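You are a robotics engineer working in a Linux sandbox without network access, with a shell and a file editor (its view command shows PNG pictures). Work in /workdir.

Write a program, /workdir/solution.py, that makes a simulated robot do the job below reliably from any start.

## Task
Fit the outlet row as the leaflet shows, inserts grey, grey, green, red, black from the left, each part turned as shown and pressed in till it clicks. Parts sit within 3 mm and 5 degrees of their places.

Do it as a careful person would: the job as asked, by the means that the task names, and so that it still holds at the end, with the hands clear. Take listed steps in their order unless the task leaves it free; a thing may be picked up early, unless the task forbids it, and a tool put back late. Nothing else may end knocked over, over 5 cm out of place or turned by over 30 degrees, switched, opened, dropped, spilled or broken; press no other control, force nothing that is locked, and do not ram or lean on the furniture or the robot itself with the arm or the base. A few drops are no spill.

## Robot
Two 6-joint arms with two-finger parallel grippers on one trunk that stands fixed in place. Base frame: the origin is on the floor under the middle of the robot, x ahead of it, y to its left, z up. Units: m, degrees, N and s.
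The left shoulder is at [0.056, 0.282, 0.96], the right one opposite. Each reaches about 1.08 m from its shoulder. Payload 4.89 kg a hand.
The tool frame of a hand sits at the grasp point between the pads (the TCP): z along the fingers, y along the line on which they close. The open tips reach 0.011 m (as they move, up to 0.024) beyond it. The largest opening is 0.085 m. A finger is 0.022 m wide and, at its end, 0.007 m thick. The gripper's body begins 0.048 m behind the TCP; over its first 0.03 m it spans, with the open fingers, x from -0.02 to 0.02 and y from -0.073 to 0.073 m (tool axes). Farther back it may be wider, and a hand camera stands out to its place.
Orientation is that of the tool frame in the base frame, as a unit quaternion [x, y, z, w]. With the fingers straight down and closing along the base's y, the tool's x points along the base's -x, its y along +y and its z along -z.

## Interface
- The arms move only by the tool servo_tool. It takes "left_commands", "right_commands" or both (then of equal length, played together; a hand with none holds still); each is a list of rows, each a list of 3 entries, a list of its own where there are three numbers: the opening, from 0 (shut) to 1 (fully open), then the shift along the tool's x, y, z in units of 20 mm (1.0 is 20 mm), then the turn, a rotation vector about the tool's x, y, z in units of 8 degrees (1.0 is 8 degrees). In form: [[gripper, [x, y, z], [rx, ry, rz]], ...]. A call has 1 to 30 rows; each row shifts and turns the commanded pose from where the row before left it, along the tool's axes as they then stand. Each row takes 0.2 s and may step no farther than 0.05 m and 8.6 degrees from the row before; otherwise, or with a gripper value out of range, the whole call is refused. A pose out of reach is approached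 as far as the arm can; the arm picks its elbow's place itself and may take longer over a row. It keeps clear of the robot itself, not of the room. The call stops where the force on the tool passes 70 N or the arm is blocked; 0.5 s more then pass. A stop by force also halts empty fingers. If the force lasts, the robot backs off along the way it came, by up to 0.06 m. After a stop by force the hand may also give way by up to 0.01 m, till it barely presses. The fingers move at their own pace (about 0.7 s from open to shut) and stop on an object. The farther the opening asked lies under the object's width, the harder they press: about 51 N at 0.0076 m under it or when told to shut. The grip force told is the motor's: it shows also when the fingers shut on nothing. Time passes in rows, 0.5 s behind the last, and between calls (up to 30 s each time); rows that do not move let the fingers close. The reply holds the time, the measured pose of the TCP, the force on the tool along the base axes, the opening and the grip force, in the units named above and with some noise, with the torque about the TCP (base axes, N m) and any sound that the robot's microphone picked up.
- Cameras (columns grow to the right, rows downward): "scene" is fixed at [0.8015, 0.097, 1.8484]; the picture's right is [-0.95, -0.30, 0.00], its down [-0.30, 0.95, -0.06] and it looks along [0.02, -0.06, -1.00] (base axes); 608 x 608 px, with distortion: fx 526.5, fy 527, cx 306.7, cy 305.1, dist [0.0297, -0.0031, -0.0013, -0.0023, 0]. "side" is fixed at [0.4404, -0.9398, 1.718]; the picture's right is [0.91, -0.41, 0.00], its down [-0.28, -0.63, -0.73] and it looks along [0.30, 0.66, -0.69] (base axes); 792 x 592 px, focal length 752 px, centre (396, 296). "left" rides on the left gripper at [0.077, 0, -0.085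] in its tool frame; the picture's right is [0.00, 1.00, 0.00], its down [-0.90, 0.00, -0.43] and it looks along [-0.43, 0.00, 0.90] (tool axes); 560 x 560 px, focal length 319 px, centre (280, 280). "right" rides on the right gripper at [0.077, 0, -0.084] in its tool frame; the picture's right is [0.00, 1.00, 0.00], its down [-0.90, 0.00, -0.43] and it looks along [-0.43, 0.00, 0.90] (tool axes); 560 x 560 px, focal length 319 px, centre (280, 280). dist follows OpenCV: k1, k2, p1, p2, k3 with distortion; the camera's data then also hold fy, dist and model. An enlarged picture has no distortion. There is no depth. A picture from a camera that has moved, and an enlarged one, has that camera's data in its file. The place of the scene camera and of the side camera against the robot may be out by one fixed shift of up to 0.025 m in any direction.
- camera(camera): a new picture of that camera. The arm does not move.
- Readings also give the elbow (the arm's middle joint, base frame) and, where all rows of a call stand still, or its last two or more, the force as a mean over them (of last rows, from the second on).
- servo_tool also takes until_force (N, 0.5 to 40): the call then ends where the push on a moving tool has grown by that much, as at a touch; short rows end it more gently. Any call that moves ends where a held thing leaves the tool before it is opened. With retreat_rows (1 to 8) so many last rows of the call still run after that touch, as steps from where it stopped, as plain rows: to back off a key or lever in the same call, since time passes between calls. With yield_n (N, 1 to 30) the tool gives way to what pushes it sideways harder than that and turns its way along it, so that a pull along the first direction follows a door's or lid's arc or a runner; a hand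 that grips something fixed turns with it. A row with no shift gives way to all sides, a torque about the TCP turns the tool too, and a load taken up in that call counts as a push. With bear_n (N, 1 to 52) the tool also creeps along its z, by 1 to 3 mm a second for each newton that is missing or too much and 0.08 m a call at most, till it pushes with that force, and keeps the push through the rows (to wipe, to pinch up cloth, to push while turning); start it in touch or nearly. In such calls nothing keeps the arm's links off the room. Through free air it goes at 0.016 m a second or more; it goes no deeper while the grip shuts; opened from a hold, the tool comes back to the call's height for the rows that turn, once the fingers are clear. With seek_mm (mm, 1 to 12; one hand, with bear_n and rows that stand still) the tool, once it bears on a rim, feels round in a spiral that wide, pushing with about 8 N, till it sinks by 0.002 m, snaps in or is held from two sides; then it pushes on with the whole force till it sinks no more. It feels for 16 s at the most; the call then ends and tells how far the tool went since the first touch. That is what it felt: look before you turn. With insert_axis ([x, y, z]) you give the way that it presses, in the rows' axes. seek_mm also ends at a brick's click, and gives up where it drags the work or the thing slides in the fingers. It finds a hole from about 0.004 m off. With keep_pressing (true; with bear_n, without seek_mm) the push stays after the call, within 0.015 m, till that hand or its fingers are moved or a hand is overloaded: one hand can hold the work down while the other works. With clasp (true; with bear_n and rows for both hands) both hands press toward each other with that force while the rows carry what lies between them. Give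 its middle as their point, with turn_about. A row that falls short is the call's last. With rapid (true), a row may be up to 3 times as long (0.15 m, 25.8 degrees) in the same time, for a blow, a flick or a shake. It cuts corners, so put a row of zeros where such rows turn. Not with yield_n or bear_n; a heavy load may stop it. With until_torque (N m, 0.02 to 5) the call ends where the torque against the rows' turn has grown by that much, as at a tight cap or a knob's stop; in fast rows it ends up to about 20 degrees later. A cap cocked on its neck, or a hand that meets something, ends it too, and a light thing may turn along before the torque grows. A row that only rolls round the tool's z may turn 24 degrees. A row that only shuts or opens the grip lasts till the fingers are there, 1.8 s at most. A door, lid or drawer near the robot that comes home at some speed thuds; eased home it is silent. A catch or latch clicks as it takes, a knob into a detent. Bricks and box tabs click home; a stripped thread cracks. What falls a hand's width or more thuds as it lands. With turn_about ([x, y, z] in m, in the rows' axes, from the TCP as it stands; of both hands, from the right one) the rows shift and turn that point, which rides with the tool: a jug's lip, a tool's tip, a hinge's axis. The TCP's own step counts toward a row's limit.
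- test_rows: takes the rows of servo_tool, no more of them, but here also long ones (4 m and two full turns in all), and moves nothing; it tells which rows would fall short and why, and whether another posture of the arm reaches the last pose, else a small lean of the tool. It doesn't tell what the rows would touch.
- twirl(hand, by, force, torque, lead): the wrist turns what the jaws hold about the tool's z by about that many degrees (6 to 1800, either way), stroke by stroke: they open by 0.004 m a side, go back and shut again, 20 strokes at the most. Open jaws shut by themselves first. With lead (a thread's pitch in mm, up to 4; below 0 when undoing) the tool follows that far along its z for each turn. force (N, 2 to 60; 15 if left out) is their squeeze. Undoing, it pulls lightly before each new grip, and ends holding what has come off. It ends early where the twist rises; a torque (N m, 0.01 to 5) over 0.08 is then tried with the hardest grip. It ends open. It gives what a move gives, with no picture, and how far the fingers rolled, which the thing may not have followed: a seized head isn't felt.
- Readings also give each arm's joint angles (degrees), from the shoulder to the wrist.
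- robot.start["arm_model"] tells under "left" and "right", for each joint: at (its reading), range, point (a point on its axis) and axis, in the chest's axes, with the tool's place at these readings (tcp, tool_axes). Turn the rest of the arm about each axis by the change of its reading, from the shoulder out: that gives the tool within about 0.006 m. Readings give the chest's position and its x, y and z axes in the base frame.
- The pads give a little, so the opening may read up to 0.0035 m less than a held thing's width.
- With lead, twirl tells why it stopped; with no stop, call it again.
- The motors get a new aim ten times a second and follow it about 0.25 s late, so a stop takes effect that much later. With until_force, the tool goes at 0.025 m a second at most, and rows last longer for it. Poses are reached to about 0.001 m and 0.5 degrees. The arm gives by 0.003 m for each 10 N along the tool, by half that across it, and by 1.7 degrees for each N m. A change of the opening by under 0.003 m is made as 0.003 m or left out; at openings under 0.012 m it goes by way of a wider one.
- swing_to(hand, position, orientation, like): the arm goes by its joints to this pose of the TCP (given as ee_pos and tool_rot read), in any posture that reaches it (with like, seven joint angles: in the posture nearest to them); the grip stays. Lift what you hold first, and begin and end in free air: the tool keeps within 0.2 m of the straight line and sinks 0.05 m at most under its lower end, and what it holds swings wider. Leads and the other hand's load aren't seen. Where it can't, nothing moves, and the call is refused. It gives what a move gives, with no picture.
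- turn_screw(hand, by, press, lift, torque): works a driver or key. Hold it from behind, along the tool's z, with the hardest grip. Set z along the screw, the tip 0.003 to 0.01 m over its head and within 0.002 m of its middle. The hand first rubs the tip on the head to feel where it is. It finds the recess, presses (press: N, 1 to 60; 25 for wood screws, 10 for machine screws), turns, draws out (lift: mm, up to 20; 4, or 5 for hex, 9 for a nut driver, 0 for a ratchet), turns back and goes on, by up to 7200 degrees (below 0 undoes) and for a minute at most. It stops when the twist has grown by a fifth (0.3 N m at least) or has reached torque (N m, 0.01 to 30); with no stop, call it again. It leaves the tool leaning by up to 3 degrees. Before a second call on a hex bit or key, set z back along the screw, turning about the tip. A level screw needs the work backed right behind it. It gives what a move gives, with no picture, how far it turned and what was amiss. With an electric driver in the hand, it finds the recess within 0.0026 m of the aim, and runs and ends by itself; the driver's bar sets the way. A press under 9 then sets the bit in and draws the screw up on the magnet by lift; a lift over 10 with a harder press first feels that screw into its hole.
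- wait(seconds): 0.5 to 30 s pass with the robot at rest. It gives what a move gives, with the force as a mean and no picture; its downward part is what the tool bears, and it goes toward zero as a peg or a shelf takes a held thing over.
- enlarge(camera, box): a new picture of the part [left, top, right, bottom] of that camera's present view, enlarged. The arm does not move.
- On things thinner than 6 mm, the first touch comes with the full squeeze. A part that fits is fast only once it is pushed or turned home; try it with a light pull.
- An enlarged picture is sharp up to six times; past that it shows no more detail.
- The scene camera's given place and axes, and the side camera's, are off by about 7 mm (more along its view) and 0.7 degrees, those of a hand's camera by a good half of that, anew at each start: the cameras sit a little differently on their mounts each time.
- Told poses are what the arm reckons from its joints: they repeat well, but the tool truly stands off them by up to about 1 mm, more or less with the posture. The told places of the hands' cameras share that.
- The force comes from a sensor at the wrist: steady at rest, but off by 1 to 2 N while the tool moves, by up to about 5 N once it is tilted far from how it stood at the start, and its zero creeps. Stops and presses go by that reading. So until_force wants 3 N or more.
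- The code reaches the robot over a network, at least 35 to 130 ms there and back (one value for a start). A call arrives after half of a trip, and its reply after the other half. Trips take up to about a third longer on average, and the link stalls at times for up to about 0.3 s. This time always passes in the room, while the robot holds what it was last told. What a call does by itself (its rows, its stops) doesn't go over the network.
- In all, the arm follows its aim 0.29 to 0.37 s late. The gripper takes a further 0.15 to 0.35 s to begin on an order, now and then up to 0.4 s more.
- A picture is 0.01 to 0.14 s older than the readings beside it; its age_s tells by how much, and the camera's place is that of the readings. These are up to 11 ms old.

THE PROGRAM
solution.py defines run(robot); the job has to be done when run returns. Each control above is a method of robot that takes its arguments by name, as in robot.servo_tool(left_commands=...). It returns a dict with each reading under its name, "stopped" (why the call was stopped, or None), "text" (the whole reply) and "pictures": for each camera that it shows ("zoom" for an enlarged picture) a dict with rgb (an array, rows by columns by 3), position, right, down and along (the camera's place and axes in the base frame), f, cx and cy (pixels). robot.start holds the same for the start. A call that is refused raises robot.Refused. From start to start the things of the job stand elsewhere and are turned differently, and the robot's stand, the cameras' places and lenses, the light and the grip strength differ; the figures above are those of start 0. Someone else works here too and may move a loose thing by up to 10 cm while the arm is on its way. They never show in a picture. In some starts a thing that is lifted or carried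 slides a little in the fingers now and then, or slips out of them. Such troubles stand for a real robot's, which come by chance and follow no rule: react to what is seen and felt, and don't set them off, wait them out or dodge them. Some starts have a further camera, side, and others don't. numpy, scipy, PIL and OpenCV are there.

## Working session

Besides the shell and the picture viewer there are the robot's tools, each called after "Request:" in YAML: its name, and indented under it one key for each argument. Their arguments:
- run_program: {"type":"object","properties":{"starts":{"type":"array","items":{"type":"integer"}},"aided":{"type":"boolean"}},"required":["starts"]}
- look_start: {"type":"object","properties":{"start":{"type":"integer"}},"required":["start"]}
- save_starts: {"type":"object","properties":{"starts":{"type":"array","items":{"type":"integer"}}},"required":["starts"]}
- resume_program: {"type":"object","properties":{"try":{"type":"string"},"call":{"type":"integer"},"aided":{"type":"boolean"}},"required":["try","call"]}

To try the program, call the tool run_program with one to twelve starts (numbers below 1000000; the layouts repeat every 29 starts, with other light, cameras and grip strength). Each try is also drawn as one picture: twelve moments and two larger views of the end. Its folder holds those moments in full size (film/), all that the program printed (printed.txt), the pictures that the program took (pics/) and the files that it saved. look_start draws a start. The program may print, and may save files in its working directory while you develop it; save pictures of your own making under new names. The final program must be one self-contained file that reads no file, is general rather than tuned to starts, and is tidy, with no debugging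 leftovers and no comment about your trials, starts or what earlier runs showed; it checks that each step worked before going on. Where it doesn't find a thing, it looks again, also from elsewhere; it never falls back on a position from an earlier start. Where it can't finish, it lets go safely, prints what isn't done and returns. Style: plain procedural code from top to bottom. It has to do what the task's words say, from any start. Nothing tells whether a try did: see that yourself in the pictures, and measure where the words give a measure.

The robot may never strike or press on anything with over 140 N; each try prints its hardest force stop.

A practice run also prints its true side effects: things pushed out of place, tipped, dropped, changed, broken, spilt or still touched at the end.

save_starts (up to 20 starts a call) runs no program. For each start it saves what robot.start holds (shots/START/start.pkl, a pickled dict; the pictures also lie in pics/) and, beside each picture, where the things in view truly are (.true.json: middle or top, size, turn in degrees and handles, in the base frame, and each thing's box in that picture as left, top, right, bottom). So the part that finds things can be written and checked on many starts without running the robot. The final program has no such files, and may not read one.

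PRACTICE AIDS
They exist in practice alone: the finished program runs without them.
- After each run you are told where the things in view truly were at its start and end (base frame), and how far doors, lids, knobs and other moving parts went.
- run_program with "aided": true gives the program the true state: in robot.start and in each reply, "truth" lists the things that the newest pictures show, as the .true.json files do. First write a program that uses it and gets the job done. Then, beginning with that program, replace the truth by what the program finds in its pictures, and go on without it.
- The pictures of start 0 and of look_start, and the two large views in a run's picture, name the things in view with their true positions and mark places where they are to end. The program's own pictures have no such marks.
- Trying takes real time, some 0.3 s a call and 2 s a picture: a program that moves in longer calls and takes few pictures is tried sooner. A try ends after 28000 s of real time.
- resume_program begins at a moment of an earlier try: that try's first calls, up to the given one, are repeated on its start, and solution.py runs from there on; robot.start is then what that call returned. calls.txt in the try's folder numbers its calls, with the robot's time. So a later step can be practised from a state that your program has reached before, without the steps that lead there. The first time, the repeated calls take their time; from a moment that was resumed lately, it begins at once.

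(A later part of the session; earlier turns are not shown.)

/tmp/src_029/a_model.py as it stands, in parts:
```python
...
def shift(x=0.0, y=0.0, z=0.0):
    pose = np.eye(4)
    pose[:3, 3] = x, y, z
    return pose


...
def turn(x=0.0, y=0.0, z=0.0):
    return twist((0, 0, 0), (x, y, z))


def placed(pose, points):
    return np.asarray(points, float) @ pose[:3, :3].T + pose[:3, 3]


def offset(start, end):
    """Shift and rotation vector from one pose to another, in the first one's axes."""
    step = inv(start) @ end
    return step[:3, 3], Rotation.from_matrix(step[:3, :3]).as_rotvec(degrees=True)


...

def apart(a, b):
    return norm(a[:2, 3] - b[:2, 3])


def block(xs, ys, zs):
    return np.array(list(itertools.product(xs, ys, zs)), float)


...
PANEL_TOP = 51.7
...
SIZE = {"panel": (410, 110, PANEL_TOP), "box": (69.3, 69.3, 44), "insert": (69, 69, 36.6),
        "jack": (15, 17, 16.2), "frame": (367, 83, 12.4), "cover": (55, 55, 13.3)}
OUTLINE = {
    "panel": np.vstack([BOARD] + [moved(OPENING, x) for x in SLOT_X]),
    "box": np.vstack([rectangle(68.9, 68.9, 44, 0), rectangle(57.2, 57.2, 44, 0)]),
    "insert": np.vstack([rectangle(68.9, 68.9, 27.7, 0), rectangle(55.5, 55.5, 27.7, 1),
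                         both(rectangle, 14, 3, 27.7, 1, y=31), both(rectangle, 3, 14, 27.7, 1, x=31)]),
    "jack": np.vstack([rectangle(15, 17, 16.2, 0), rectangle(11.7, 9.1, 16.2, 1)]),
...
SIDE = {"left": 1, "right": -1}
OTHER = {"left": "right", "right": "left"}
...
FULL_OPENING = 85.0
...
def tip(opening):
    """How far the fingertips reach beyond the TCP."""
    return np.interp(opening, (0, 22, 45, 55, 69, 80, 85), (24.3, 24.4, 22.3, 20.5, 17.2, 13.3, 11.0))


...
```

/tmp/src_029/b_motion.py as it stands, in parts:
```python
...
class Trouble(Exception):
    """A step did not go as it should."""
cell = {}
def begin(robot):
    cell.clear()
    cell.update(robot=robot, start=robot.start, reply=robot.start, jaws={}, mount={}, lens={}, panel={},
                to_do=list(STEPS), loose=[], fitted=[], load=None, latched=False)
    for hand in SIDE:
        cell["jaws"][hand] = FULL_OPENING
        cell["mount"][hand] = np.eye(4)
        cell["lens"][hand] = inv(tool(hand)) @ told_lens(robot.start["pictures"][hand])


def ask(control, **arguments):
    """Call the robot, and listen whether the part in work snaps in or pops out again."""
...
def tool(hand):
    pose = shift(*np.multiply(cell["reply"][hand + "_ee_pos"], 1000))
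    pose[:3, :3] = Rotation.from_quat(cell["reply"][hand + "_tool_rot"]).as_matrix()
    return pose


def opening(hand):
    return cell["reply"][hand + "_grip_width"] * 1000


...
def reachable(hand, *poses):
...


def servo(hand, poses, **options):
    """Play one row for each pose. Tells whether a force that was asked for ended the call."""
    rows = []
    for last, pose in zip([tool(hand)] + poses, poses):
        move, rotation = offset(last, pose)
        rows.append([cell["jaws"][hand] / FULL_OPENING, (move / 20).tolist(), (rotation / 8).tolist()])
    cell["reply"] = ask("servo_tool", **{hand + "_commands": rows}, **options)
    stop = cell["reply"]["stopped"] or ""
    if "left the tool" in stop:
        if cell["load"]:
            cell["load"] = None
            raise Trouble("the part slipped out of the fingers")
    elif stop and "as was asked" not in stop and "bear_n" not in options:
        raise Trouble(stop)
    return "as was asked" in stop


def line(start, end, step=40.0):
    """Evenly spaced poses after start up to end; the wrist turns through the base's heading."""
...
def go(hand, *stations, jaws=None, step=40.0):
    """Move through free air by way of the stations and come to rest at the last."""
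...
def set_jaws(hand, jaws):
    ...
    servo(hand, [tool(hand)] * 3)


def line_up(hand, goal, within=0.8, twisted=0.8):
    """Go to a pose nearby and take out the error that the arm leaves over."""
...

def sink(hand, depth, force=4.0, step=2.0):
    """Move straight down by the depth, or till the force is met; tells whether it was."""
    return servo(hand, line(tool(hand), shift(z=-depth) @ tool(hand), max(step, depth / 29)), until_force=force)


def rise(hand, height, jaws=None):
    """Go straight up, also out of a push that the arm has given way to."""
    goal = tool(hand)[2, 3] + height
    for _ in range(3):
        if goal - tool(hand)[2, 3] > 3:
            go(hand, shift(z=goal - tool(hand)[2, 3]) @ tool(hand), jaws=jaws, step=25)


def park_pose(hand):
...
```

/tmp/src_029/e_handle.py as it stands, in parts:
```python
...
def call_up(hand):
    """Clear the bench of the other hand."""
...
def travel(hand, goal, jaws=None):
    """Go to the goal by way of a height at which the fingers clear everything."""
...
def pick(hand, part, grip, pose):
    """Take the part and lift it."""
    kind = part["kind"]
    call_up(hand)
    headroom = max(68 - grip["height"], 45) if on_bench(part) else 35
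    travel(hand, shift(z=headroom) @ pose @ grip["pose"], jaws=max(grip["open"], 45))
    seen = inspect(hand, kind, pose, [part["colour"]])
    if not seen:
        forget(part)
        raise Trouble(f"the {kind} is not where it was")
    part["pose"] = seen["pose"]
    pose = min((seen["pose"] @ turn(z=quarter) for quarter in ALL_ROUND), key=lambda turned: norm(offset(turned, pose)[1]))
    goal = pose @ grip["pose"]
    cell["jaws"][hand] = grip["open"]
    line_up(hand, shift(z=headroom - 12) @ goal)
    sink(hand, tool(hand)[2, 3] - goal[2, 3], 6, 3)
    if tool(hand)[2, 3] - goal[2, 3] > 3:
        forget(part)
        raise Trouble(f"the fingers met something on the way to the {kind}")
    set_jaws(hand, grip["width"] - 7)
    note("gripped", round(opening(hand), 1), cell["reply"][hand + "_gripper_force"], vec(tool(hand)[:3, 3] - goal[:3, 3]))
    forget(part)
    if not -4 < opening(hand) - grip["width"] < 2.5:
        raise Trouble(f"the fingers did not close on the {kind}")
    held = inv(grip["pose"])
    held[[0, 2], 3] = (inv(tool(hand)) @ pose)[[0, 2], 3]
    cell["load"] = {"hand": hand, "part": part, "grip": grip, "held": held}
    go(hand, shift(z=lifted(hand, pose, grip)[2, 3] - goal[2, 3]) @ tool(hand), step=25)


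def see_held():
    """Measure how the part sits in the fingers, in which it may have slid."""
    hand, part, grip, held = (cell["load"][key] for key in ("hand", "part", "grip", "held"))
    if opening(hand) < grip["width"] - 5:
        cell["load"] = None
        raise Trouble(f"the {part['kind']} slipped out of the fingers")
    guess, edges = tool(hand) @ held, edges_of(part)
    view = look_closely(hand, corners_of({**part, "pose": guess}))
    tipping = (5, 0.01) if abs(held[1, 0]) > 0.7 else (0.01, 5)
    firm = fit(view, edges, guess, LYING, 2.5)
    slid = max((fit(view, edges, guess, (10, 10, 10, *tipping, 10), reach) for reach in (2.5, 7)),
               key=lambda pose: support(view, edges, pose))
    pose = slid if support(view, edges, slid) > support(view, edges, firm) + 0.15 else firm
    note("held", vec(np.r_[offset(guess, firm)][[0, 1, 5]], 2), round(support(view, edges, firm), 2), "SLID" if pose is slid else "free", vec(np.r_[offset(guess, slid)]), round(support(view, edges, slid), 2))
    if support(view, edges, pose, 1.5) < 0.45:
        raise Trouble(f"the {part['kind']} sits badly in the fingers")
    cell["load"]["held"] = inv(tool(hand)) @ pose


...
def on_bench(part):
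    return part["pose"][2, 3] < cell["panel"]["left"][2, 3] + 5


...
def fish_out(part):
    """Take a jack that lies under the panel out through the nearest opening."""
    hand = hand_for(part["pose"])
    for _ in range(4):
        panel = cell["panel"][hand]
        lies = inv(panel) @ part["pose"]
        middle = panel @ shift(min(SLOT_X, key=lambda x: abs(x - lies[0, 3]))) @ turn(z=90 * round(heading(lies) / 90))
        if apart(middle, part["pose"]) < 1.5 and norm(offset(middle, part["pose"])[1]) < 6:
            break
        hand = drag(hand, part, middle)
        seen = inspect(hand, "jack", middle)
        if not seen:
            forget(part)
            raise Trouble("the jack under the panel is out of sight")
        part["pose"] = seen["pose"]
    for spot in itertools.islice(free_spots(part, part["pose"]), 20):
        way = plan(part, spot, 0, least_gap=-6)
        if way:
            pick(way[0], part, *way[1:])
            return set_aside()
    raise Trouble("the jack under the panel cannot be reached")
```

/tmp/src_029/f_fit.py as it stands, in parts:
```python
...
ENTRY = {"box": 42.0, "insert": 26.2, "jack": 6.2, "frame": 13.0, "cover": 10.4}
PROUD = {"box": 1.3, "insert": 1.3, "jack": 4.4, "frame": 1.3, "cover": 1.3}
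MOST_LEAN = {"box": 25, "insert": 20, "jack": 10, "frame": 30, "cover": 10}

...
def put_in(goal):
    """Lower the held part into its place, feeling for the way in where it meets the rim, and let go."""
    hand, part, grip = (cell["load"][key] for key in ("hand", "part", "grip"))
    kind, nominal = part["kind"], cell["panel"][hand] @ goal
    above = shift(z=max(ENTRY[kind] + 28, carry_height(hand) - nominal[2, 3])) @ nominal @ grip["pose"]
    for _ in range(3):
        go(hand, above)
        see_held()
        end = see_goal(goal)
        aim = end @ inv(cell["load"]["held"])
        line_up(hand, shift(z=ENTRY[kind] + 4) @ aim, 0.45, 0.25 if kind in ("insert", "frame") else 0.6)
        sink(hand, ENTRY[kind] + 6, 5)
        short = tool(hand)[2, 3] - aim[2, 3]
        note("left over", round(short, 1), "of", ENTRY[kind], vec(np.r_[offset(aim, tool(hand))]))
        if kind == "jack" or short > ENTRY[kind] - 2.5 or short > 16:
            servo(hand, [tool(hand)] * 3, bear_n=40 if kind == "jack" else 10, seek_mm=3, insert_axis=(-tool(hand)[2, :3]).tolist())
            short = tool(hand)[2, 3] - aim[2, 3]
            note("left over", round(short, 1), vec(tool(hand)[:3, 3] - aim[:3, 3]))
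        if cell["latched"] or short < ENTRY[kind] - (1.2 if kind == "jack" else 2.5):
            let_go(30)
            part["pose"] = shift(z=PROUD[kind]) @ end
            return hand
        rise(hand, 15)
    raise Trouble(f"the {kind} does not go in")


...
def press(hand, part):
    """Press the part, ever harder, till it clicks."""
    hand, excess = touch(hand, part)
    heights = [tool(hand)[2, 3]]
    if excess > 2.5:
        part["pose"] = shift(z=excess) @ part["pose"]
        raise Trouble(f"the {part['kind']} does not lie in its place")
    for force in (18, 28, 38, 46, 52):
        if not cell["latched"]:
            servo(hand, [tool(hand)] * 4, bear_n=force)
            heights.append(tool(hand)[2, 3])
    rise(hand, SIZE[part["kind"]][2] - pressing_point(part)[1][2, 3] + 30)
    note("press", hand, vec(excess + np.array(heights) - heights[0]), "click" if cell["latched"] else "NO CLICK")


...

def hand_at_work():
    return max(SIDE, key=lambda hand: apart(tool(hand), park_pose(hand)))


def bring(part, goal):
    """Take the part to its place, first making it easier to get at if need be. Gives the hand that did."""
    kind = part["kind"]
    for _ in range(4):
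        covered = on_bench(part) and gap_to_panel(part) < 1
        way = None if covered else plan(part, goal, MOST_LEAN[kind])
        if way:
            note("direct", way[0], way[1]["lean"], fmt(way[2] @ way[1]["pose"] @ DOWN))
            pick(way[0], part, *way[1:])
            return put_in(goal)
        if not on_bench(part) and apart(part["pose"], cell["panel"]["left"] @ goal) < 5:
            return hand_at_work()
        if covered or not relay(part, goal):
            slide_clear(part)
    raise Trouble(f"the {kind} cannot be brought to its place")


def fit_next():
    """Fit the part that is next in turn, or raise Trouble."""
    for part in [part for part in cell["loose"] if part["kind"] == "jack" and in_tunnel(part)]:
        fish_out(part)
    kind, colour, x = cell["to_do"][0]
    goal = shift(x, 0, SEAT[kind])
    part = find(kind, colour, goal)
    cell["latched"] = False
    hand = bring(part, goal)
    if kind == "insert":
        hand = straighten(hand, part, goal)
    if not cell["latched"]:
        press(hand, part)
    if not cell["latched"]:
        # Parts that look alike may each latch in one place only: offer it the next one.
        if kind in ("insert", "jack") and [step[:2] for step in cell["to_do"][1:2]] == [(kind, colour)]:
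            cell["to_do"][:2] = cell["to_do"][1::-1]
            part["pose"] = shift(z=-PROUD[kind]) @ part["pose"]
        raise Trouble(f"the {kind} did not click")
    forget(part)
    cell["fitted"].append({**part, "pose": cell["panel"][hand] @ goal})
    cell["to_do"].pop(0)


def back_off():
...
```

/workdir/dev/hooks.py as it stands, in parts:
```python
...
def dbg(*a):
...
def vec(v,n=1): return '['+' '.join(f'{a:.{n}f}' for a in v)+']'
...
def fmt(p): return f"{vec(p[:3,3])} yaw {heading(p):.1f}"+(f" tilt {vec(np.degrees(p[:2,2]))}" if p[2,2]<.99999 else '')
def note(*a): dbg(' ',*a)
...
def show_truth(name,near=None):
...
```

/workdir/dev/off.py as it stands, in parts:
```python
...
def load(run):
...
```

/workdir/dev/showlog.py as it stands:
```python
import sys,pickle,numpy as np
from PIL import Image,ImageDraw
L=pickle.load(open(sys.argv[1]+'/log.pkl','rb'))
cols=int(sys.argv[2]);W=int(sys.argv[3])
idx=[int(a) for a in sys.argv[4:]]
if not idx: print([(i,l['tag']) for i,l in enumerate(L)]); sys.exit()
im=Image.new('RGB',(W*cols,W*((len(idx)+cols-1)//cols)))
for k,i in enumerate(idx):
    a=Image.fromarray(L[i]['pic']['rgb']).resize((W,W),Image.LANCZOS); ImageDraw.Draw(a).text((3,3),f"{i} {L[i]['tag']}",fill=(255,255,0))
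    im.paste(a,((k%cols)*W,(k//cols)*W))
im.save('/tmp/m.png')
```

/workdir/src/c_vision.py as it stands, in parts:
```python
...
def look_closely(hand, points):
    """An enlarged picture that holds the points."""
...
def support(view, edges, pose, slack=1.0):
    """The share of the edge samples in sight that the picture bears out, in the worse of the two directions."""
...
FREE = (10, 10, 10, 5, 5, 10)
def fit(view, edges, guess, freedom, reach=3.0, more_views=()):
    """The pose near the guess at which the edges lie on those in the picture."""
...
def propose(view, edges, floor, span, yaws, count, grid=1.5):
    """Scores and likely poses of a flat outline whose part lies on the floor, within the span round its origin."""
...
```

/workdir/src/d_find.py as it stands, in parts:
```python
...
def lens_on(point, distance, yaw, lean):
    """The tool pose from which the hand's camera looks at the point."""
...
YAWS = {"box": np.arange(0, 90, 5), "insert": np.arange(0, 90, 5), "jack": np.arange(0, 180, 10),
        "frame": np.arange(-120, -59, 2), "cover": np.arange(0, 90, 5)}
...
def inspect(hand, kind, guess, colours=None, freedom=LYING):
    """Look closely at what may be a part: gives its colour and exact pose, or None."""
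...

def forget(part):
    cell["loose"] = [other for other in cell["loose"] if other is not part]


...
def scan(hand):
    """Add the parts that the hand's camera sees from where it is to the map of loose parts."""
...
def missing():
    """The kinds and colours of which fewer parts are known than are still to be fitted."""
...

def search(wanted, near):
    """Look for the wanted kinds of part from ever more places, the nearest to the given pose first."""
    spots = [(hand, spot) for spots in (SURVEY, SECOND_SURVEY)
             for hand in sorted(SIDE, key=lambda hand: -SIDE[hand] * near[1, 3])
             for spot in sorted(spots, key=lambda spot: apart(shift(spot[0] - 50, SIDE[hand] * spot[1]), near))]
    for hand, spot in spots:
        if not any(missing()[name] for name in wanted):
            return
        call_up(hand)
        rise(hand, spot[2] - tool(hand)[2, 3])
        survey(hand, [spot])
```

```bash
cd /workdir && python - <<'E'
def sub(f,a,b):
    s=open(f).read(); assert s.count(a)==1,(f,a,s.count(a))
    open(f,'w').write(s.replace(a,b))
a='src/a_model.py'; b='src/b_motion.py'; d='src/d_find.py'; e='src/e_handle.py'; f='src/f_fit.py'
sub(a,'''def apart(a, b):''','''def slant(pose):
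    return np.degrees(np.arccos(min(pose[2, 2], 1)))


def apart(a, b):''')
sub(b,'load=None, latched=False)','load=None, lost=None, latched=False)')
sub(b,'''        if cell["load"]:
            cell["load"] = None
            raise Trouble("the part slipped out of the fingers")''','''        if cell["load"]:
            raise slipped()''')
sub(b,'''def sink(hand, depth, force=4.0, step=2.0):
    """Move straight down by the depth, or till the force is met; tells whether it was."""
    return servo(hand, line(tool(hand), shift(z=-depth) @ tool(hand), max(step, depth / 29)), until_force=force)''',
'''def sink(hand, depth, force=4.0, step=2.0, up=(0, 0, 1)):
    """Move down by the depth, or till the force is met; tells whether it was."""
    end = shift(*np.multiply(up, -depth)) @ tool(hand)
    return servo(hand, line(tool(hand), end, max(step, depth / 29)), until_force=force)''')
s=open(d).read()
s+='''

def lost(part, why):
    """The trouble to raise when it is no longer known just where a part is."""
    forget(part)
    cell["lost"] = part
    return Trouble(why)


def slipped():
    load, cell["load"] = cell["load"], None
    part = {**load["part"], "pose": tool(load["hand"]) @ load["held"]}
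    return lost(part, f"the {part['kind']} slipped out of the fingers")


SLANTS = [np.eye(4)] + [turn(z=way) @ turn(x=angle) @ turn(z=-way) for angle in (15, 30) for way in range(0, 360, 45)]


def place_in_space(views, kind, floor):
    """The pose of a part not yet known that lies near the floor's origin, at any height and slant, or None."""
    edges, best = OUTLINE[kind], (0.5, None)
    known = [part["pose"][:3, 3] for part in cell["loose"] + cell["fitted"] if part["kind"] == kind]
    for tilt, height in itertools.product(SLANTS, range(0, 91, 10)):
        for score, guess in propose(views[0], edges, floor @ shift(z=height) @ tilt, 70, YAWS[kind], 3):
            if score > 0.2:
                pose = fit(views[0], edges, guess, FREE, 4, views[1:])
                score = np.mean([support(view, edges, pose, 1.3) for view in views])
                if score > best[0] and all(norm(pose[:3, 3] - other) > 5 for other in known):
                    best = score, pose
        if best[0] > 0.8:
            break
    note("placed", kind, round(best[0], 2), best[1] is not None and fmt(best[1]))
    return best[1]


def track_down(part):
    """Find a lost part again. It may have been moved on the bench, or have fallen on the row and lie aslant."""
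    name, floor = (part["kind"], part["colour"]), shift(*part["pose"][:2, 3], cell["panel"]["left"][2, 3])
    stations = [lens_on(placed(floor, (0, 0, PANEL_TOP)), 230, yaw, lean)
                for yaw, lean in ((0, 0), (60, 10), (-60, 10), (0, 20), (40, 25), (-40, 25))]
    for hand in (hand_at_work(), OTHER[hand_at_work()]):
        views, span = [], SIZE[part["kind"]][0] / 2 + 55
        for station in [station for station in stations if reachable(hand, station)][:3]:
            if missing()[name]:
                call_up(hand)
                rise(hand, station[2, 3] - tool(hand)[2, 3])
                go(hand, station, jaws=FULL_OPENING)
                views.append(look_closely(hand, placed(floor, block((-90, 90), (-span, span), (30,)))))
                scan(hand)
        pose = place_in_space(views, part["kind"], floor) if missing()[name] and len(views) > 1 else None
        seen = pose is not None and inspect(hand, part["kind"], pose, [part["colour"]])
        if seen:
            cell["loose"].append(seen)
        search([name], floor)
    if missing()[name]:
        raise Trouble(f"the {part['kind']} was not found again")
    cell["lost"] = None
'''
s=s.replace('''def search(wanted, near):''','''def hand_at_work():
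    return max(SIDE, key=lambda hand: apart(tool(hand), park_pose(hand)))


def search(wanted, near):''')
open(d,'w').write(s)
sub(f,'''def hand_at_work():
    return max(SIDE, key=lambda hand: apart(tool(hand), park_pose(hand)))


''','')
# pick
sub(e,'''    travel(hand, shift(z=headroom) @ pose @ grip["pose"], jaws=max(grip["open"], 45))
    seen = inspect(hand, kind, pose, [part["colour"]])
    if not seen:
        forget(part)
        raise Trouble(f"the {kind} is not where it was")''','''    travel(hand, pose @ shift(z=headroom) @ grip["pose"], jaws=max(grip["open"], 45))
    seen = inspect(hand, kind, pose, [part["colour"]])
    if not seen:
        raise lost(part, f"the {kind} is not where it was")''')
sub(e,'''    line_up(hand, shift(z=headroom - 12) @ goal)
    sink(hand, tool(hand)[2, 3] - goal[2, 3], 6, 3)
    if tool(hand)[2, 3] - goal[2, 3] > 3:
        forget(part)
        raise Trouble(f"the fingers met something on the way to the {kind}")''','''    up = pose[:3, 2]
    line_up(hand, shift(*up * (headroom - 12)) @ goal)
    sink(hand, (tool(hand) - goal)[:3, 3] @ up, 6, 3, up)
    if (tool(hand) - goal)[:3, 3] @ up > 3:
        raise lost(part, f"the fingers met something on the way to the {kind}")''')
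sub(e,'''    forget(part)
    if not -4 < opening(hand) - grip["width"] < 2.5:
        raise Trouble(f"the fingers did not close on the {kind}")''','''    if not -4 < opening(hand) - grip["width"] < 2.5:
        raise lost(part, f"the fingers did not close on the {kind}")
    forget(part)
    cell["latched"] = False''')
sub(e,'''        cell["load"] = None
        raise Trouble(f"the {part['kind']} slipped out of the fingers")
    guess''','''        raise slipped()
    guess''')
sub(e,'''    slid = max((fit(view, edges, guess, (10, 10, 10, *tipping, 10), reach) for reach in (2.5, 7)),
               key=lambda pose: support(view, edges, pose))''','''    pads = tool(hand) @ shift(z=tip(grip["width"]) - 5)
    starts = [shift(z=-drop) @ pads @ turn(y=angle) @ inv(pads) @ guess for angle in (0, 10, -10) for drop in (0, 3, 6, 9)]
    slid = max((fit(view, edges, start, (10, 10, 10, *tipping, 10), 2.5) for start in starts),
               key=lambda pose: support(view, edges, pose))''')
sub(e,'''        forget(part)
        raise Trouble(f"the {part['kind']} is not under the fingers")''','''        raise lost(part, f"the {part['kind']} is not under the fingers")''')
sub(e,'''        forget(part)
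        raise Trouble(f"the fingers met something above the {part['kind']}")''','''        raise lost(part, f"the fingers met something above the {part['kind']}")''')
sub(e,'''            forget(part)
            raise Trouble("the jack under the panel is out of sight")''','''            raise lost(part, "the jack under the panel is out of sight")''')
sub(e,'''    return part["pose"][2, 3] < cell["panel"]["left"][2, 3] + 5''','''    return part["pose"][2, 3] < cell["panel"]["left"][2, 3] + 5 and slant(part["pose"]) < 4''')
# fit
sub(f,'''MOST_LEAN =''','''# How far above its seat it may be let go, and how far the hand that puts it in may lean.
LET_GO = {"box": 16.0, "insert": 16.0, "jack": 5.0, "frame": 10.5, "cover": 7.9}
MOST_LEAN =''')
sub(f,'''    for _ in range(3):
        go(hand, above)''','''    for attempt in range(4):
        go(hand, above)''')
sub(f,'''        if kind == "jack" or short > ENTRY[kind] - 2.5 or short > 16:
            servo(hand, [tool(hand)] * 3, bear_n=40 if kind == "jack" else 10, seek_mm=3, insert_axis=(-tool(hand)[2, :3]).tolist())
            short = tool(hand)[2, 3] - aim[2, 3]
            note("left over", round(short, 1), vec(tool(hand)[:3, 3] - aim[:3, 3]))
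        if cell["latched"] or short < ENTRY[kind] - (1.2 if kind == "jack" else 2.5):''','''        if kind == "jack" or (attempt and short > LET_GO[kind]):
            servo(hand, [tool(hand)] * 3, bear_n=40 if kind == "jack" else 10, seek_mm=3, insert_axis=(-tool(hand)[2, :3]).tolist())
            short = tool(hand)[2, 3] - aim[2, 3]
            note("left over", round(short, 1), vec(tool(hand)[:3, 3] - aim[:3, 3]))
        if cell["latched"] or short < LET_GO[kind]:''')
sub(f,'''        part["pose"] = shift(z=excess) @ part["pose"]
        raise Trouble(f"the {part['kind']} does not lie in its place")''','''        raise lost(part, f"the {part['kind']} does not lie in its place")''')
sub(f,'''def bring(part, goal):''','''def lies_at(part, goal):
    """Whether the part lies in its place, so that it only wants pressing."""
    move, rotation = offset(cell["panel"]["left"] @ goal, part["pose"])
    askew = (rotation[2] + 45) % 90 - 45 if part["kind"] == "box" else rotation[2]
    return norm(move[:2]) < 3 and move[2] < PROUD[part["kind"]] + 2 and slant(part["pose"]) < 3 and abs(askew) < 8


def bring(part, goal):''')
sub(f,'''    for _ in range(4):
        covered =''','''    if lies_at(part, goal):
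        return hand_at_work()
    for _ in range(4):
        covered =''')
sub(f,'''        if not on_bench(part) and apart(part["pose"], cell["panel"]["left"] @ goal) < 5:
            return hand_at_work()
''','')
sub(f,'''    for part in [part for part in cell["loose"] if part["kind"] == "jack"''','''    if cell["lost"]:
        track_down(cell["lost"])
    for part in [part for part in cell["loose"] if part["kind"] == "jack"''')
sub(f,'''    cell["latched"] = False
    hand = bring''','''    hand = bring''')
sub(f,'''    cell["to_do"].pop(0)
''','''    cell["to_do"].pop(0)
    cell["latched"] = False
''')
E
cat > dev/drops.py <<'E'
# deliberate drops, to practise the recovery
import random
RNG=random.Random()
DROP={'in':None,'load':None,'p':0.35,'n':0}
_servo2=servo
def servo(hand,poses,**o):
    L=cell['load']
    if L is not DROP['load']:
        DROP['load']=L
        DROP['in']=RNG.randint(3,34) if L and RNG.random()<DROP['p'] and L['part']['kind'] in KINDS and DROP.get('last')!=cell['to_do'][0] else None
    if not L or DROP['in'] is None or 'bear_n' in o: return _servo2(hand,poses,**o)
    cost=1 if 'until_force' not in o else 0.5
    k=int(DROP['in']/cost)
    if k>=len(poses):
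        DROP['in']-=len(poses)*cost; return _servo2(hand,poses,**o)
    DROP['in']=None; DROP['last']=cell['to_do'][0]; DROP['n']+=1
    poses=poses[:k+3]; rows=[]
    for i,(last,pose) in enumerate(zip([tool(hand)]+poses,poses)):
        move,rot=offset(last,pose)
        rows.append([(cell['jaws'][hand] if i<k else min(85,L['grip']['width']+12))/85,(move/20).tolist(),(rot/8).tolist()])
    cell['jaws'][hand]=min(85,L['grip']['width']+12)
    cell['reply']=ask('servo_tool',**{hand+'_commands':rows},**o)
    set_jaws(hand,cell['jaws'][hand]) if False else None
    dbg('DROP',L['part']['kind'],fmt(tool(hand)@L['held']))
    raise slipped()
_pis=place_in_space
def place_in_space(views,kind,floor):
    r=_pis(views,kind,floor); show_truth({'box':'flush','insert':'insert'}.get(kind,kind),floor if r is None else r); return r
KINDS=list(SIZE)
E
python - <<'E'
import json
print({t['name'] for t in json.load(open('/workdir/shots/1/pics/000_scene.true.json'))['things']})
E
cat dev/drops.py dev/main.py > dev/m_drop.py; ./build.sh dev/m_drop.py
```

```text
{'five-way frame', 'power cover', 'data insert', 'flush box', 'charger insert', 'network jack', 'charger cover', 'power insert', 'aerial insert'}
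```

Request:
run_program:
  starts: [100,101,102,103,104,105]
  aided: true

```text
start 100: the program ran to its end; ended at 1169 s after 691 calls; force stops 0; side effects: none; picture: runs/030_start100/film.png
truly, at the start (base frame, m): flush box middle [0.957, 0.236, 0.762], turned -97.0 degrees; flush box middle [0.672, 0.11, 0.762], turned -83.0 degrees; flush box middle [0.697, 0.012, 0.762], turned -89.0 degrees; flush box middle [0.709, -0.08, 0.762], turned -91.0 degrees; flush box middle [0.949, -0.266, 0.762], turned -68.0 degrees; power insert middle [0.67, 0.235, 0.758], turned -13.0 degrees; power insert middle [0.785, 0.407, 0.758], turned -56.0 degrees; charger insert middle [0.836, 0.295, 0.758], turned -113.0 degrees; aerial insert middle [0.941, 0.415, 0.761], turned 5.0 degrees; data insert middle [0.681, 0.385, 0.758], turned -92.0 degrees; network jack middle [0.72, -0.148, 0.748], turned -99.0 degrees; network jack middle [0.701, -0.204, 0.748], turned -58.0 degrees; five-way frame middle [0.941, -0.014, 0.746], turned -92.0 degrees; power cover middle [0.73, -0.412, 0.747], turned -56.0 degrees; power cover middle [0.795, -0.321, 0.747], turned -11.0 degrees; charger cover middle [0.706, -0.297, 0.747], turned -103.0 degrees
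truly, at the end (base frame, m): flush box middle [0.82, 0.142, 0.772], turned -89.0 degrees; flush box middle [0.82, 0.071, 0.772], turned -90.0 degrees; flush box middle [0.82, 0.0, 0.772], turned -90.0 degrees; flush box middle [0.82, -0.071, 0.772], turned -90.0 degrees; flush box middle [0.82, -0.142, 0.772], turned -90.0 degrees; power insert middle [0.82, 0.142, 0.786], turned -90.0 degrees; power insert middle [0.683, 0.241, 0.758], turned -64.0 degrees; charger insert middle [0.861, 0.284, 0.759], turned -148.0 degrees; aerial insert middle [0.941, 0.415, 0.761], turned 5.0 degrees; data insert middle [0.681, 0.385, 0.758], turned -92.0 degrees; network jack middle [0.72, -0.148, 0.748], turned -99.0 degrees; network jack middle [0.701, -0.204, 0.748], turned -58.0 degrees; five-way frame middle [0.941, -0.014, 0.746], turned -92.0 degrees; power cover middle [0.73, -0.412, 0.747], turned -56.0 degrees; power cover middle [0.795, -0.321, 0.747], turned -11.0 degrees; charger cover middle [0.706, -0.297, 0.747], turned -103.0 degrees
6 fitted

start 101: the program ran to its end; ended at 1395 s after 813 calls; force stops 0; side effects: ow jack1 on the floor; picture: runs/030_start101/film.png
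truly, at the start (base frame, m): flush box middle [0.949, 0.266, 0.762], turned -93.0 degrees; flush box middle [0.707, 0.099, 0.762], turned -85.0 degrees; flush box middle [0.692, -0.013, 0.762], turned -94.0 degrees; flush box middle [0.702, -0.111, 0.762], turned -90.0 degrees; flush box middle [0.935, -0.256, 0.762], turned -79.0 degrees; power insert middle [0.672, 0.203, 0.758], turned 2.0 degrees; power insert middle [0.852, 0.416, 0.758], turned -76.0 degrees; charger insert middle [0.831, 0.282, 0.758], turned -69.0 degrees; aerial insert middle [1.024, 0.371, 0.761], turned -30.0 degrees; data insert middle [0.713, 0.41, 0.758], turned -93.0 degrees; network jack middle [0.676, -0.17, 0.748], turned -98.0 degrees; network jack middle [0.714, -0.228, 0.748], turned -57.0 degrees; five-way frame middle [0.945, 0.004, 0.746], turned -88.0 degrees; power cover middle [0.723, -0.414, 0.747], turned -64.0 degrees; power cover middle [0.753, -0.29, 0.747], turned 15.0 degrees; charger cover middle [0.669, -0.298, 0.747], turned -84.0 degrees
truly, at the end (base frame, m): flush box middle [0.82, 0.142, 0.772], turned -90.0 degrees; flush box middle [0.82, 0.071, 0.772], turned -90.0 degrees; flush box middle [0.82, -0.071, 0.772], turned -90.0 degrees; flush box middle [0.82, -0.142, 0.772], turned -90.0 degrees; power insert middle [0.82, 0.142, 0.786], turned -90.0 degrees; power insert middle [0.82, 0.071, 0.786], turned -90.0 degrees; charger insert middle [0.82, 0.0, 0.786], turned -90.0 degrees; aerial insert middle [0.82, -0.071, 0.789], turned -90.0 degrees; data insert middle [0.82, -0.142, 0.786], turned -90.0 degrees; network jack middle [0.676, -0.17, 0.748], turned -98.0 degrees; network jack middle [0.16, 0.581, 0.007], turned -167.0 degrees; five-way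 frame middle [0.945, 0.004, 0.746], turned -88.0 degrees; power cover middle [0.723, -0.414, 0.747], turned -64.0 degrees; power cover middle [0.753, -0.29, 0.747], turned 15.0 degrees; charger cover middle [0.669, -0.298, 0.747], turned -84.0 degrees; aerial cover middle [0.921, -0.352, 0.747], turned -99.0 degrees
10 fitted

start 102: the program ran to its end; ended at 1175 s after 692 calls; force stops 0; side effects: none; picture: runs/030_start102/film.png
truly, at the start (base frame, m): flush box middle [0.931, 0.261, 0.762], turned -104.0 degrees; flush box middle [0.703, 0.11, 0.762], turned -92.0 degrees; flush box middle [0.697, -0.001, 0.762], turned -73.0 degrees; flush box middle [0.674, -0.104, 0.762], turned -93.0 degrees; flush box middle [0.953, -0.28, 0.762], turned -98.0 degrees; power insert middle [0.682, 0.291, 0.758], turned 19.0 degrees; power insert middle [0.814, 0.422, 0.758], turned -82.0 degrees; charger insert middle [0.816, 0.288, 0.758], turned -99.0 degrees; aerial insert middle [0.931, 0.366, 0.761], turned -20.0 degrees; data insert middle [0.675, 0.42, 0.758], turned -82.0 degrees; network jack middle [0.666, -0.196, 0.748], turned -96.0 degrees; network jack middle [0.72, -0.231, 0.748], turned -92.0 degrees; five-way frame middle [0.945, 0.003, 0.746], turned -93.0 degrees; power cover middle [0.682, -0.4, 0.747], turned -65.0 degrees; power cover middle [0.799, -0.275, 0.747], turned 2.0 degrees; charger cover middle [0.699, -0.285, 0.747], turned -85.0 degrees
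truly, at the end (base frame, m): flush box middle [0.82, 0.142, 0.772], turned -90.0 degrees; flush box middle [0.82, 0.071, 0.772], turned -90.0 degrees; flush box middle [0.82, 0.0, 0.772], turned -90.0 degrees; flush box middle [0.82, -0.071, 0.772], turned -90.0 degrees; flush box middle [0.82, -0.142, 0.772], turned -90.0 degrees; power insert middle [0.82, 0.142, 0.786], turned -90.0 degrees; power insert middle [0.82, 0.071, 0.786], turned -90.0 degrees; charger insert middle [0.82, 0.0, 0.786], turned -90.0 degrees; aerial insert middle [0.82, -0.071, 0.789], turned -90.0 degrees; data insert middle [0.82, -0.142, 0.786], turned -90.0 degrees; network jack middle [0.666, -0.196, 0.748], turned -96.0 degrees; network jack middle [0.805, -0.109, 0.806], turned 85.0 degrees; five-way frame middle [0.945, 0.003, 0.746], turned -93.0 degrees; power cover middle [0.682, -0.4, 0.747], turned -65.0 degrees; power cover middle [0.799, -0.275, 0.747], turned 2.0 degrees; charger cover middle [0.699, -0.285, 0.747], turned -85.0 degrees
10 fitted

start 103: the program ran to its end; ended at 291 s after 151 calls; force stops 0; side effects: none; picture: runs/030_start103/film.png
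truly, at the start (base frame, m): flush box middle [0.935, 0.273, 0.762], turned -57.0 degrees; flush box middle [0.692, 0.138, 0.762], turned -103.0 degrees; flush box middle [0.696, -0.005, 0.762], turned -111.0 degrees; flush box middle [0.685, -0.108, 0.762], turned -98.0 degrees; flush box middle [0.942, -0.264, 0.762], turned -110.0 degrees; power insert middle [0.7, 0.24, 0.758], turned 6.0 degrees; power insert middle [0.887, 0.423, 0.758], turned -76.0 degrees; charger insert middle [0.832, 0.264, 0.758], turned -86.0 degrees; aerial insert middle [1.05, 0.244, 0.761], turned -13.0 degrees; data insert middle [0.712, 0.41, 0.758], turned -109.0 degrees; network jack middle [0.823, -0.228, 0.748], turned -120.0 degrees; network jack middle [0.72, -0.225, 0.748], turned -112.0 degrees; five-way frame middle [0.942, -0.001, 0.746], turned -91.0 degrees; power cover middle [0.721, -0.432, 0.747], turned -87.0 degrees; power cover middle [0.839, -0.315, 0.747], turned 12.0 degrees; charger cover middle [0.698, -0.295, 0.747], turned -119.0 degrees
truly, at the end (base frame, m): flush box middle [0.939, 0.203, 0.77], turned -9.0 degrees; flush box middle [0.82, 0.071, 0.772], turned -90.0 degrees; flush box middle [0.82, 0.0, 0.772], turned -90.0 degrees; flush box middle [0.82, -0.071, 0.772], turned -90.0 degrees; flush box middle [0.942, -0.264, 0.762], turned -110.0 degrees; power insert middle [0.7, 0.24, 0.758], turned 6.0 degrees; power insert middle [0.887, 0.423, 0.758], turned -76.0 degrees; charger insert middle [0.833, 0.264, 0.759], turned -87.0 degrees; aerial insert middle [1.05, 0.244, 0.761], turned -13.0 degrees; data insert middle [0.712, 0.41, 0.758], turned -109.0 degrees; network jack middle [0.823, -0.228, 0.748], turned -120.0 degrees; network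 jack middle [0.72, -0.225, 0.748], turned -112.0 degrees; five-way frame middle [0.942, -0.001, 0.746], turned -91.0 degrees; power cover middle [0.721, -0.432, 0.747], turned -87.0 degrees; power cover middle [0.839, -0.315, 0.747], turned 12.0 degrees; charger cover middle [0.698, -0.295, 0.747], turned -119.0 degrees
3 fitted

start 104: the program ran to its end; ended at 956 s after 606 calls; force stops 0; side effects: none; picture: runs/030_start104/film.png
truly, at the start (base frame, m): flush box middle [0.947, 0.263, 0.762], turned -92.0 degrees; flush box middle [0.689, 0.153, 0.762], turned -95.0 degrees; flush box middle [0.697, 0.016, 0.762], turned -92.0 degrees; flush box middle [0.698, -0.106, 0.762], turned -79.0 degrees; flush box middle [0.926, -0.252, 0.762], turned -79.0 degrees; power insert middle [0.684, 0.271, 0.758], turned 17.0 degrees; power insert middle [0.857, 0.433, 0.758], turned -103.0 degrees; charger insert middle [0.836, 0.306, 0.758], turned -75.0 degrees; aerial insert middle [0.978, 0.384, 0.761], turned -4.0 degrees; data insert middle [0.685, 0.413, 0.758], turned -75.0 degrees; network jack middle [0.773, -0.252, 0.748], turned -85.0 degrees; network jack middle [0.666, -0.173, 0.748], turned -68.0 degrees; five-way frame middle [0.944, 0.012, 0.746], turned -89.0 degrees; power cover middle [0.679, -0.419, 0.747], turned -59.0 degrees; power cover middle [0.833, -0.243, 0.747], turned -18.0 degrees; charger cover middle [0.669, -0.309, 0.747], turned -94.0 degrees
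truly, at the end (base frame, m): flush box middle [0.82, 0.142, 0.772], turned -90.0 degrees; flush box middle [0.82, 0.071, 0.772], turned -90.0 degrees; flush box middle [0.82, 0.0, 0.772], turned -90.0 degrees; flush box middle [0.82, -0.071, 0.772], turned -90.0 degrees; flush box middle [0.82, -0.142, 0.772], turned -90.0 degrees; power insert middle [0.82, 0.142, 0.786], turned -90.0 degrees; power insert middle [0.82, 0.071, 0.786], turned -90.0 degrees; charger insert middle [0.82, 0.0, 0.786], turned -90.0 degrees; aerial insert middle [0.82, -0.071, 0.789], turned -90.0 degrees; data insert middle [0.82, -0.142, 0.786], turned -90.0 degrees; network jack middle [0.82, -0.132, 0.807], turned -90.0 degrees; network jack middle [0.82, -0.153, 0.807], turned -89.0 degrees; five-way frame middle [0.82, 0.0, 0.803], turned -90.0 degrees; power cover middle [0.82, 0.071, 0.805], turned -90.0 degrees; power cover middle [0.82, 0.142, 0.805], turned -90.0 degrees; charger cover middle [0.82, 0.0, 0.805], turned -89.0 degrees
18 fitted

start 105: the program ran to its end; ended at 384 s after 235 calls; force stops 0; side effects: none; picture: runs/030_start105/film.png
truly, at the start (base frame, m): flush box middle [0.923, 0.29, 0.762], turned -60.0 degrees; flush box middle [0.689, 0.092, 0.762], turned -99.0 degrees; flush box middle [0.707, -0.004, 0.762], turned -87.0 degrees; flush box middle [0.711, -0.106, 0.762], turned -87.0 degrees; flush box middle [0.927, -0.253, 0.762], turned -78.0 degrees; power insert middle [0.717, 0.224, 0.758], turned -28.0 degrees; power insert middle [0.866, 0.413, 0.758], turned -110.0 degrees; charger insert middle [0.819, 0.303, 0.758], turned -99.0 degrees; aerial insert middle [0.975, 0.398, 0.761], turned 12.0 degrees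; data insert middle [0.677, 0.366, 0.758], turned -90.0 degrees; network jack middle [0.701, -0.178, 0.748], turned -96.0 degrees; network jack middle [0.649, -0.184, 0.748], turned -94.0 degrees; five-way frame middle [0.938, -0.009, 0.746], turned -91.0 degrees; power cover middle [0.739, -0.431, 0.747], turned -122.0 degrees; power cover middle [0.819, -0.289, 0.747], turned -23.0 degrees; charger cover middle [0.731, -0.288, 0.747], turned -110.0 degrees
truly, at the end (base frame, m): flush box middle [0.82, 0.142, 0.772], turned -90.0 degrees; flush box middle [0.82, 0.071, 0.772], turned -90.0 degrees; flush box middle [0.82, 0.0, 0.772], turned -90.0 degrees; flush box middle [0.82, -0.071, 0.772], turned -90.0 degrees; flush box middle [0.82, -0.142, 0.772], turned -90.0 degrees; power insert middle [0.717, 0.224, 0.758], turned -28.0 degrees; power insert middle [0.866, 0.413, 0.758], turned -110.0 degrees; charger insert middle [0.819, 0.303, 0.758], turned -99.0 degrees; aerial insert middle [0.975, 0.398, 0.761], turned 12.0 degrees; data insert middle [0.677, 0.366, 0.758], turned -90.0 degrees; network jack middle [0.701, -0.178, 0.748], turned -96.0 degrees; network jack middle [0.649, -0.184, 0.748], turned -94.0 degrees; five-way frame middle [0.938, -0.009, 0.746], turned -91.0 degrees; power cover middle [0.739, -0.431, 0.747], turned -122.0 degrees; power cover middle [0.819, -0.289, 0.747], turned -23.0 degrees; charger cover middle [0.731, -0.288, 0.747], turned -110.0 degrees
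5 fitted
```

```bash
cd /workdir; for s in 100 101 102 103 104 105; do echo "=== $s"; grep -E "DROP|TROUBLE|placed|TRUE|END|FATAL|left the tool" runs/030_start$s/dbg.txt | grep -v "w 4[12]\.. 0 stopped" | cut -c1-150 | awk '!s[$0]++' | head -42; done
```

```text
=== 100
DROP box [672.7 110.8 829.3] yaw -82.5 tilt [-0.3 -0.0]
TROUBLE 87 38 the box slipped out of the fingers
DROP box [820.2 143.1 808.3] yaw -90.3 tilt [0.2 -0.1]
TROUBLE 166 54 the box slipped out of the fingers
  placed box 0.92 [820.5 142.8 751.1] yaw 0.6 tilt [-0.5 -0.1]
  TRUE flush box [0.82, 0.142, 0.773] -89.0 0 [0.751, 0.795]
DROP insert [801.5 258.3 829.6] yaw -71.5
TROUBLE 242 71 the insert slipped out of the fingers
  placed insert 0.5 False
TROUBLE 353 126 the insert was not found again
TROUBLE 466 183 the insert was not found again
TROUBLE 580 241 the insert was not found again
TROUBLE 689 294 the insert was not found again
END 6 fitted
=== 101
DROP box [818.7 -142.4 830.0] yaw -89.7
TROUBLE 168 49 the box slipped out of the fingers
  placed box 0.93 [827.7 -150.5 791.7] yaw 0.5
  TRUE flush box [0.828, -0.15, 0.814] -89.0 0 [0.792, 0.836]
TROUBLE 309 77 the insert does not lie in its place
  placed insert 0.98 [819.6 -71.3 769.4] yaw -0.1
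  TRUE aerial insert [0.82, -0.071, 0.79] -90.0 0 [0.769, 0.811]
DROP insert [819.4 -142.5 798.6] yaw -90.1
TROUBLE 344 91 the insert slipped out of the fingers
  placed insert 0.68 [820.0 -143.4 769.4] yaw -1.3 tilt [0.4 0.1]
  TRUE data insert [0.82, -0.142, 0.788] -91.0 0 [0.769, 0.806]
DROP jack [819.1 -130.4 831.6] yaw -90.0 tilt [0.1 0.2]
TROUBLE 381 102 the jack slipped out of the fingers
  placed jack 0.5 False
TROUBLE 489 155 the jack was not found again
TROUBLE 594 205 the jack was not found again
  placed jack 0.52 [820.5 -132.2 788.1] yaw 89.7 tilt [-0.5 -1.8]
TROUBLE 703 259 the jack was not found again
  placed jack 0.53 [820.1 -153.4 788.5] yaw 90.0 tilt [0.0 -1.1]
TROUBLE 811 312 the jack was not found again
END 10 fitted
=== 102
DROP box [820.6 0.3 759.6] yaw -90.0 tilt [-0.3 0.0]
TROUBLE 73 38 the box slipped out of the fingers
  placed box 0.89 [820.5 -0.5 751.5] yaw 0.0 tilt [0.0 0.5]
  TRUE flush box [0.82, 0.0, 0.773] -90.0 0 [0.751, 0.795]
DROP box [819.9 -71.5 760.9] yaw -89.9 tilt [0.3 0.1]
TROUBLE 125 52 the box slipped out of the fingers
  placed box 0.88 [820.1 -71.3 751.7] yaw -0.2 tilt [-0.0 0.5]
  TRUE flush box [0.82, -0.071, 0.773] -90.0 0 [0.751, 0.795]
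TROUBLE 173 64 the fingers met something on the way to the box
TROUBLE 358 95 the jack did not click
DROP jack [820.2 -152.7 834.1] yaw -89.8
TROUBLE 365 96 the jack slipped out of the fingers
  placed jack 0.5 False
  placed jack 0.53 [819.6 -153.5 788.9] yaw 90.0 tilt [-0.7 -0.2]
TROUBLE 471 147 the jack was not found again
  placed jack 0.53 [819.8 -153.8 788.7] yaw 90.7 tilt [-0.4 0.0]
TROUBLE 584 205 the jack was not found again
  placed jack 0.53 [820.1 -153.8 788.5] yaw 89.8 tilt [-0.8 0.1]
TROUBLE 690 256 the jack was not found again
END 10 fitted
=== 103
DROP box [817.7 142.2 830.6] yaw -90.5
TROUBLE 135 45 the box slipped out of the fingers
  placed box 0.65 [819.5 76.3 750.1] yaw -0.1 tilt [-0.3 0.4]
  TRUE flush box [0.82, 0.071, 0.772] -90.0 0 [0.75, 0.794]
TROUBLE 149 55 the box cannot be got at
END 3 fitted
=== 104
DROP box [820.2 0.3 795.7] yaw -90.1 tilt [0.1 -0.5]
TROUBLE 75 37 the box slipped out of the fingers
  placed box 0.9 [819.9 -2.0 751.0] yaw -0.1 tilt [-0.5 0.8]
  TRUE flush box [0.82, -0.001, 0.773] -90.0 0 [0.751, 0.795]
DROP box [819.8 141.7 762.2] yaw -90.1 tilt [-0.1 -0.3]
TROUBLE 165 55 the box slipped out of the fingers
  placed box 0.87 [821.0 141.0 750.6] yaw -0.3 tilt [-0.9 0.2]
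  TRUE flush box [0.82, 0.142, 0.773] -90.0 0 [0.751, 0.795]
DROP insert [820.3 141.1 798.5] yaw -90.0
TROUBLE 220 70 the insert slipped out of the fingers
  placed insert 0.7 [820.4 141.4 769.7] yaw -0.1 tilt [-0.2 -0.5]
  TRUE power insert [0.82, 0.142, 0.788] -90.0 0 [0.769, 0.806]
DROP frame [820.6 -0.6 835.9] yaw -90.0
TROUBLE 393 106 the frame slipped out of the fingers
  placed frame 0.89 [826.5 -0.3 800.8] yaw -92.1 tilt [8.1 -0.2]
  TRUE five-way frame [0.828, 0.0, 0.807] -92.0 8 [0.795, 0.82]
DROP cover [814.5 -225.8 833.9] yaw -59.5 tilt [0.5 0.0]
TROUBLE 571 141 the cover slipped out of the fingers
END 18 fitted
=== 105
TROUBLE 192 54 the fingers met something on the way to the insert
TROUBLE 202 58 the fingers met something on the way to the insert
TROUBLE 212 62 the fingers met something on the way to the insert
TROUBLE 222 66 the fingers met something on the way to the insert
TROUBLE 232 70 the fingers met something on the way to the insert
END 5 fitted
```

```bash
cd /workdir && grep -A22 "SNAP.*'insert'" runs/030_start105/dbg.txt | cut -c1-200 | head -30; grep -B6 -A12 "fingers met" runs/030_start102/dbg.txt | cut -c1-170;  grep -B14 -A6 "does not lie" runs/030_start101/dbg.txt | cut -c1-170; python dev/showlog.py runs/030_start105 4 400 52 53 54 55 56 57 58 59
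```

```text
SNAP 187 ('insert', 'grey', -142.0)
  direct left 0 [718.2 224.7 775.1] yaw 62.1
  inspect left insert grey [718.0 224.9 739.9] yaw -27.9 [0.96 1.  ] [0.96]
TROUBLE 192 54 the fingers met something on the way to the insert
SNAP 193 ('insert', 'grey', -142.0)
  inspect left insert grey [717.9 224.5 739.9] yaw -27.9 [0.85 1.  ] [1.03]
  direct left 0 [717.9 224.5 775.1] yaw 62.1
  inspect left insert grey [718.2 224.6 739.9] yaw -27.9 [0.96 1.  ] [0.96]
TROUBLE 202 58 the fingers met something on the way to the insert
SNAP 203 ('insert', 'grey', -142.0)
  inspect left insert grey [718.0 224.5 739.8] yaw -27.9 [0.85 1.  ] [1.03]
  direct left 0 [718.0 224.5 775.0] yaw 62.1
  inspect left insert grey [718.2 224.8 740.0] yaw -27.9 [0.89 1.  ] [0.9]
TROUBLE 212 62 the fingers met something on the way to the insert
SNAP 213 ('insert', 'grey', -142.0)
  inspect left insert grey [717.8 224.4 739.8] yaw -27.9 [0.85 1.  ] [1.03]
  direct left 0 [717.8 224.4 775.0] yaw 62.1
  inspect left insert grey [718.2 224.6 740.0] yaw -27.9 [0.92 1.  ] [0.93]
TROUBLE 222 66 the fingers met something on the way to the insert
SNAP 223 ('insert', 'grey', -142.0)
  inspect left insert grey [718.0 224.3 739.9] yaw -27.9 [0.85 1.  ] [1.03]
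  direct left 0 [718.0 224.3 775.1] yaw 62.1
  inspect left insert grey [718.0 224.7 739.9] yaw -27.9 [0.92 1.  ] [0.92]
TROUBLE 232 70 the fingers met something on the way to the insert
END 5 fitted
  goal [0.18 0.25 0.00] 0.73
  left over 10.3 of 42.0 [-0.3 0.0 -10.3 0.3 0.1 -0.1]
  press left [-0.1 -0.6 -1.6] click
SNAP 168 ('box', None, 142.0)
  direct right 0 [952.8 -285.2 790.5] yaw -7.6
  inspect right box None [952.9 -286.2 740.4] yaw -97.6 [0.61] []
TROUBLE 173 64 the fingers met something on the way to the box
SNAP 174 ('box', None, 142.0)
  inspect right box None [953.7 -279.7 740.4] yaw -97.6 [1.] []
  direct right 0 [953.7 -279.7 790.5] yaw -7.6
  inspect right box None [954.0 -279.7 740.5] yaw -97.6 [1.] []
  gripped 69.1 55.0 [0.3 0.3 -0.4]
  held [0.02 -0.53 0.05] 0.97 free [0.1 -0.7 0.3 -0.0 0.0 0.1] 0.98
  goal [0.34 0.21 -0.01] 0.81
  left over 10.9 of 42.0 [0.0 -0.1 -10.9 -0.2 -0.0 -0.2]
  press right [-0.5 -0.9 -1.9] click
SNAP 199 ('insert', 'grey', -142.0)
  direct left 0 [681.7 289.5 775.2] yaw 18.8
  inspect left insert grey [682.6 289.5 740.1] yaw 18.9 [0.83 1.  ] [0.82]
  goal [-0.00 -0.29 -0.00] 0.55
  left over 9.4 of 26.2 [-0.6 0.3 -9.4 -0.2 0.0 0.3]
  inspect left insert green [820.6 -1.4 769.2] yaw -90.1 [0.86 1.  ] [0.86]
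  askew 0.15
  press left [0.2 -0.1 -0.2 -1.2] click
SNAP 284 ('insert', 'red', 71.0)
  direct left 15 [1021.2 371.6 774.5] yaw -30.7 tilt [-12.7 7.6]
  inspect left insert red [1025.3 369.8 740.0] yaw -30.7 [0.81 1.  ] [0.81]
  gripped 68.8 38.0 [-0.1 0.5 0.4]
  held [0.83 0.58 0.06] 0.55 free [-0.6 0.6 0.6 0.0 0.7 0.0] 0.57
  goal [0.21 0.32 0.00] 1.0
  left over 9.0 of 26.2 [-2.8 0.3 -8.5 -0.1 0.3 0.1]
  inspect left insert red [820.4 -73.2 769.3] yaw -90.4 [0.8 1. ] [0.8]
  askew -0.14
TROUBLE 309 77 the insert does not lie in its place
SNAP 310 ('insert', 'red', 71.0)
  inspect right cover grey [1044.8 -70.9 740.0] yaw -3.7 [0.35 0.  ] [0.35]
  inspect right cover grey [1044.1 -128.4 740.0] yaw -93.9 [0.35 0.  ] [0.35]
  inspect right cover grey [1045.7 28.8 740.0] yaw -6.2 [0.41 0.  ] [0.41]
  placed insert 0.98 [819.6 -71.3 769.4] yaw -0.1
  TRUE aerial insert [0.82, -0.071, 0.79] -90.0 0 [0.769, 0.811]
```

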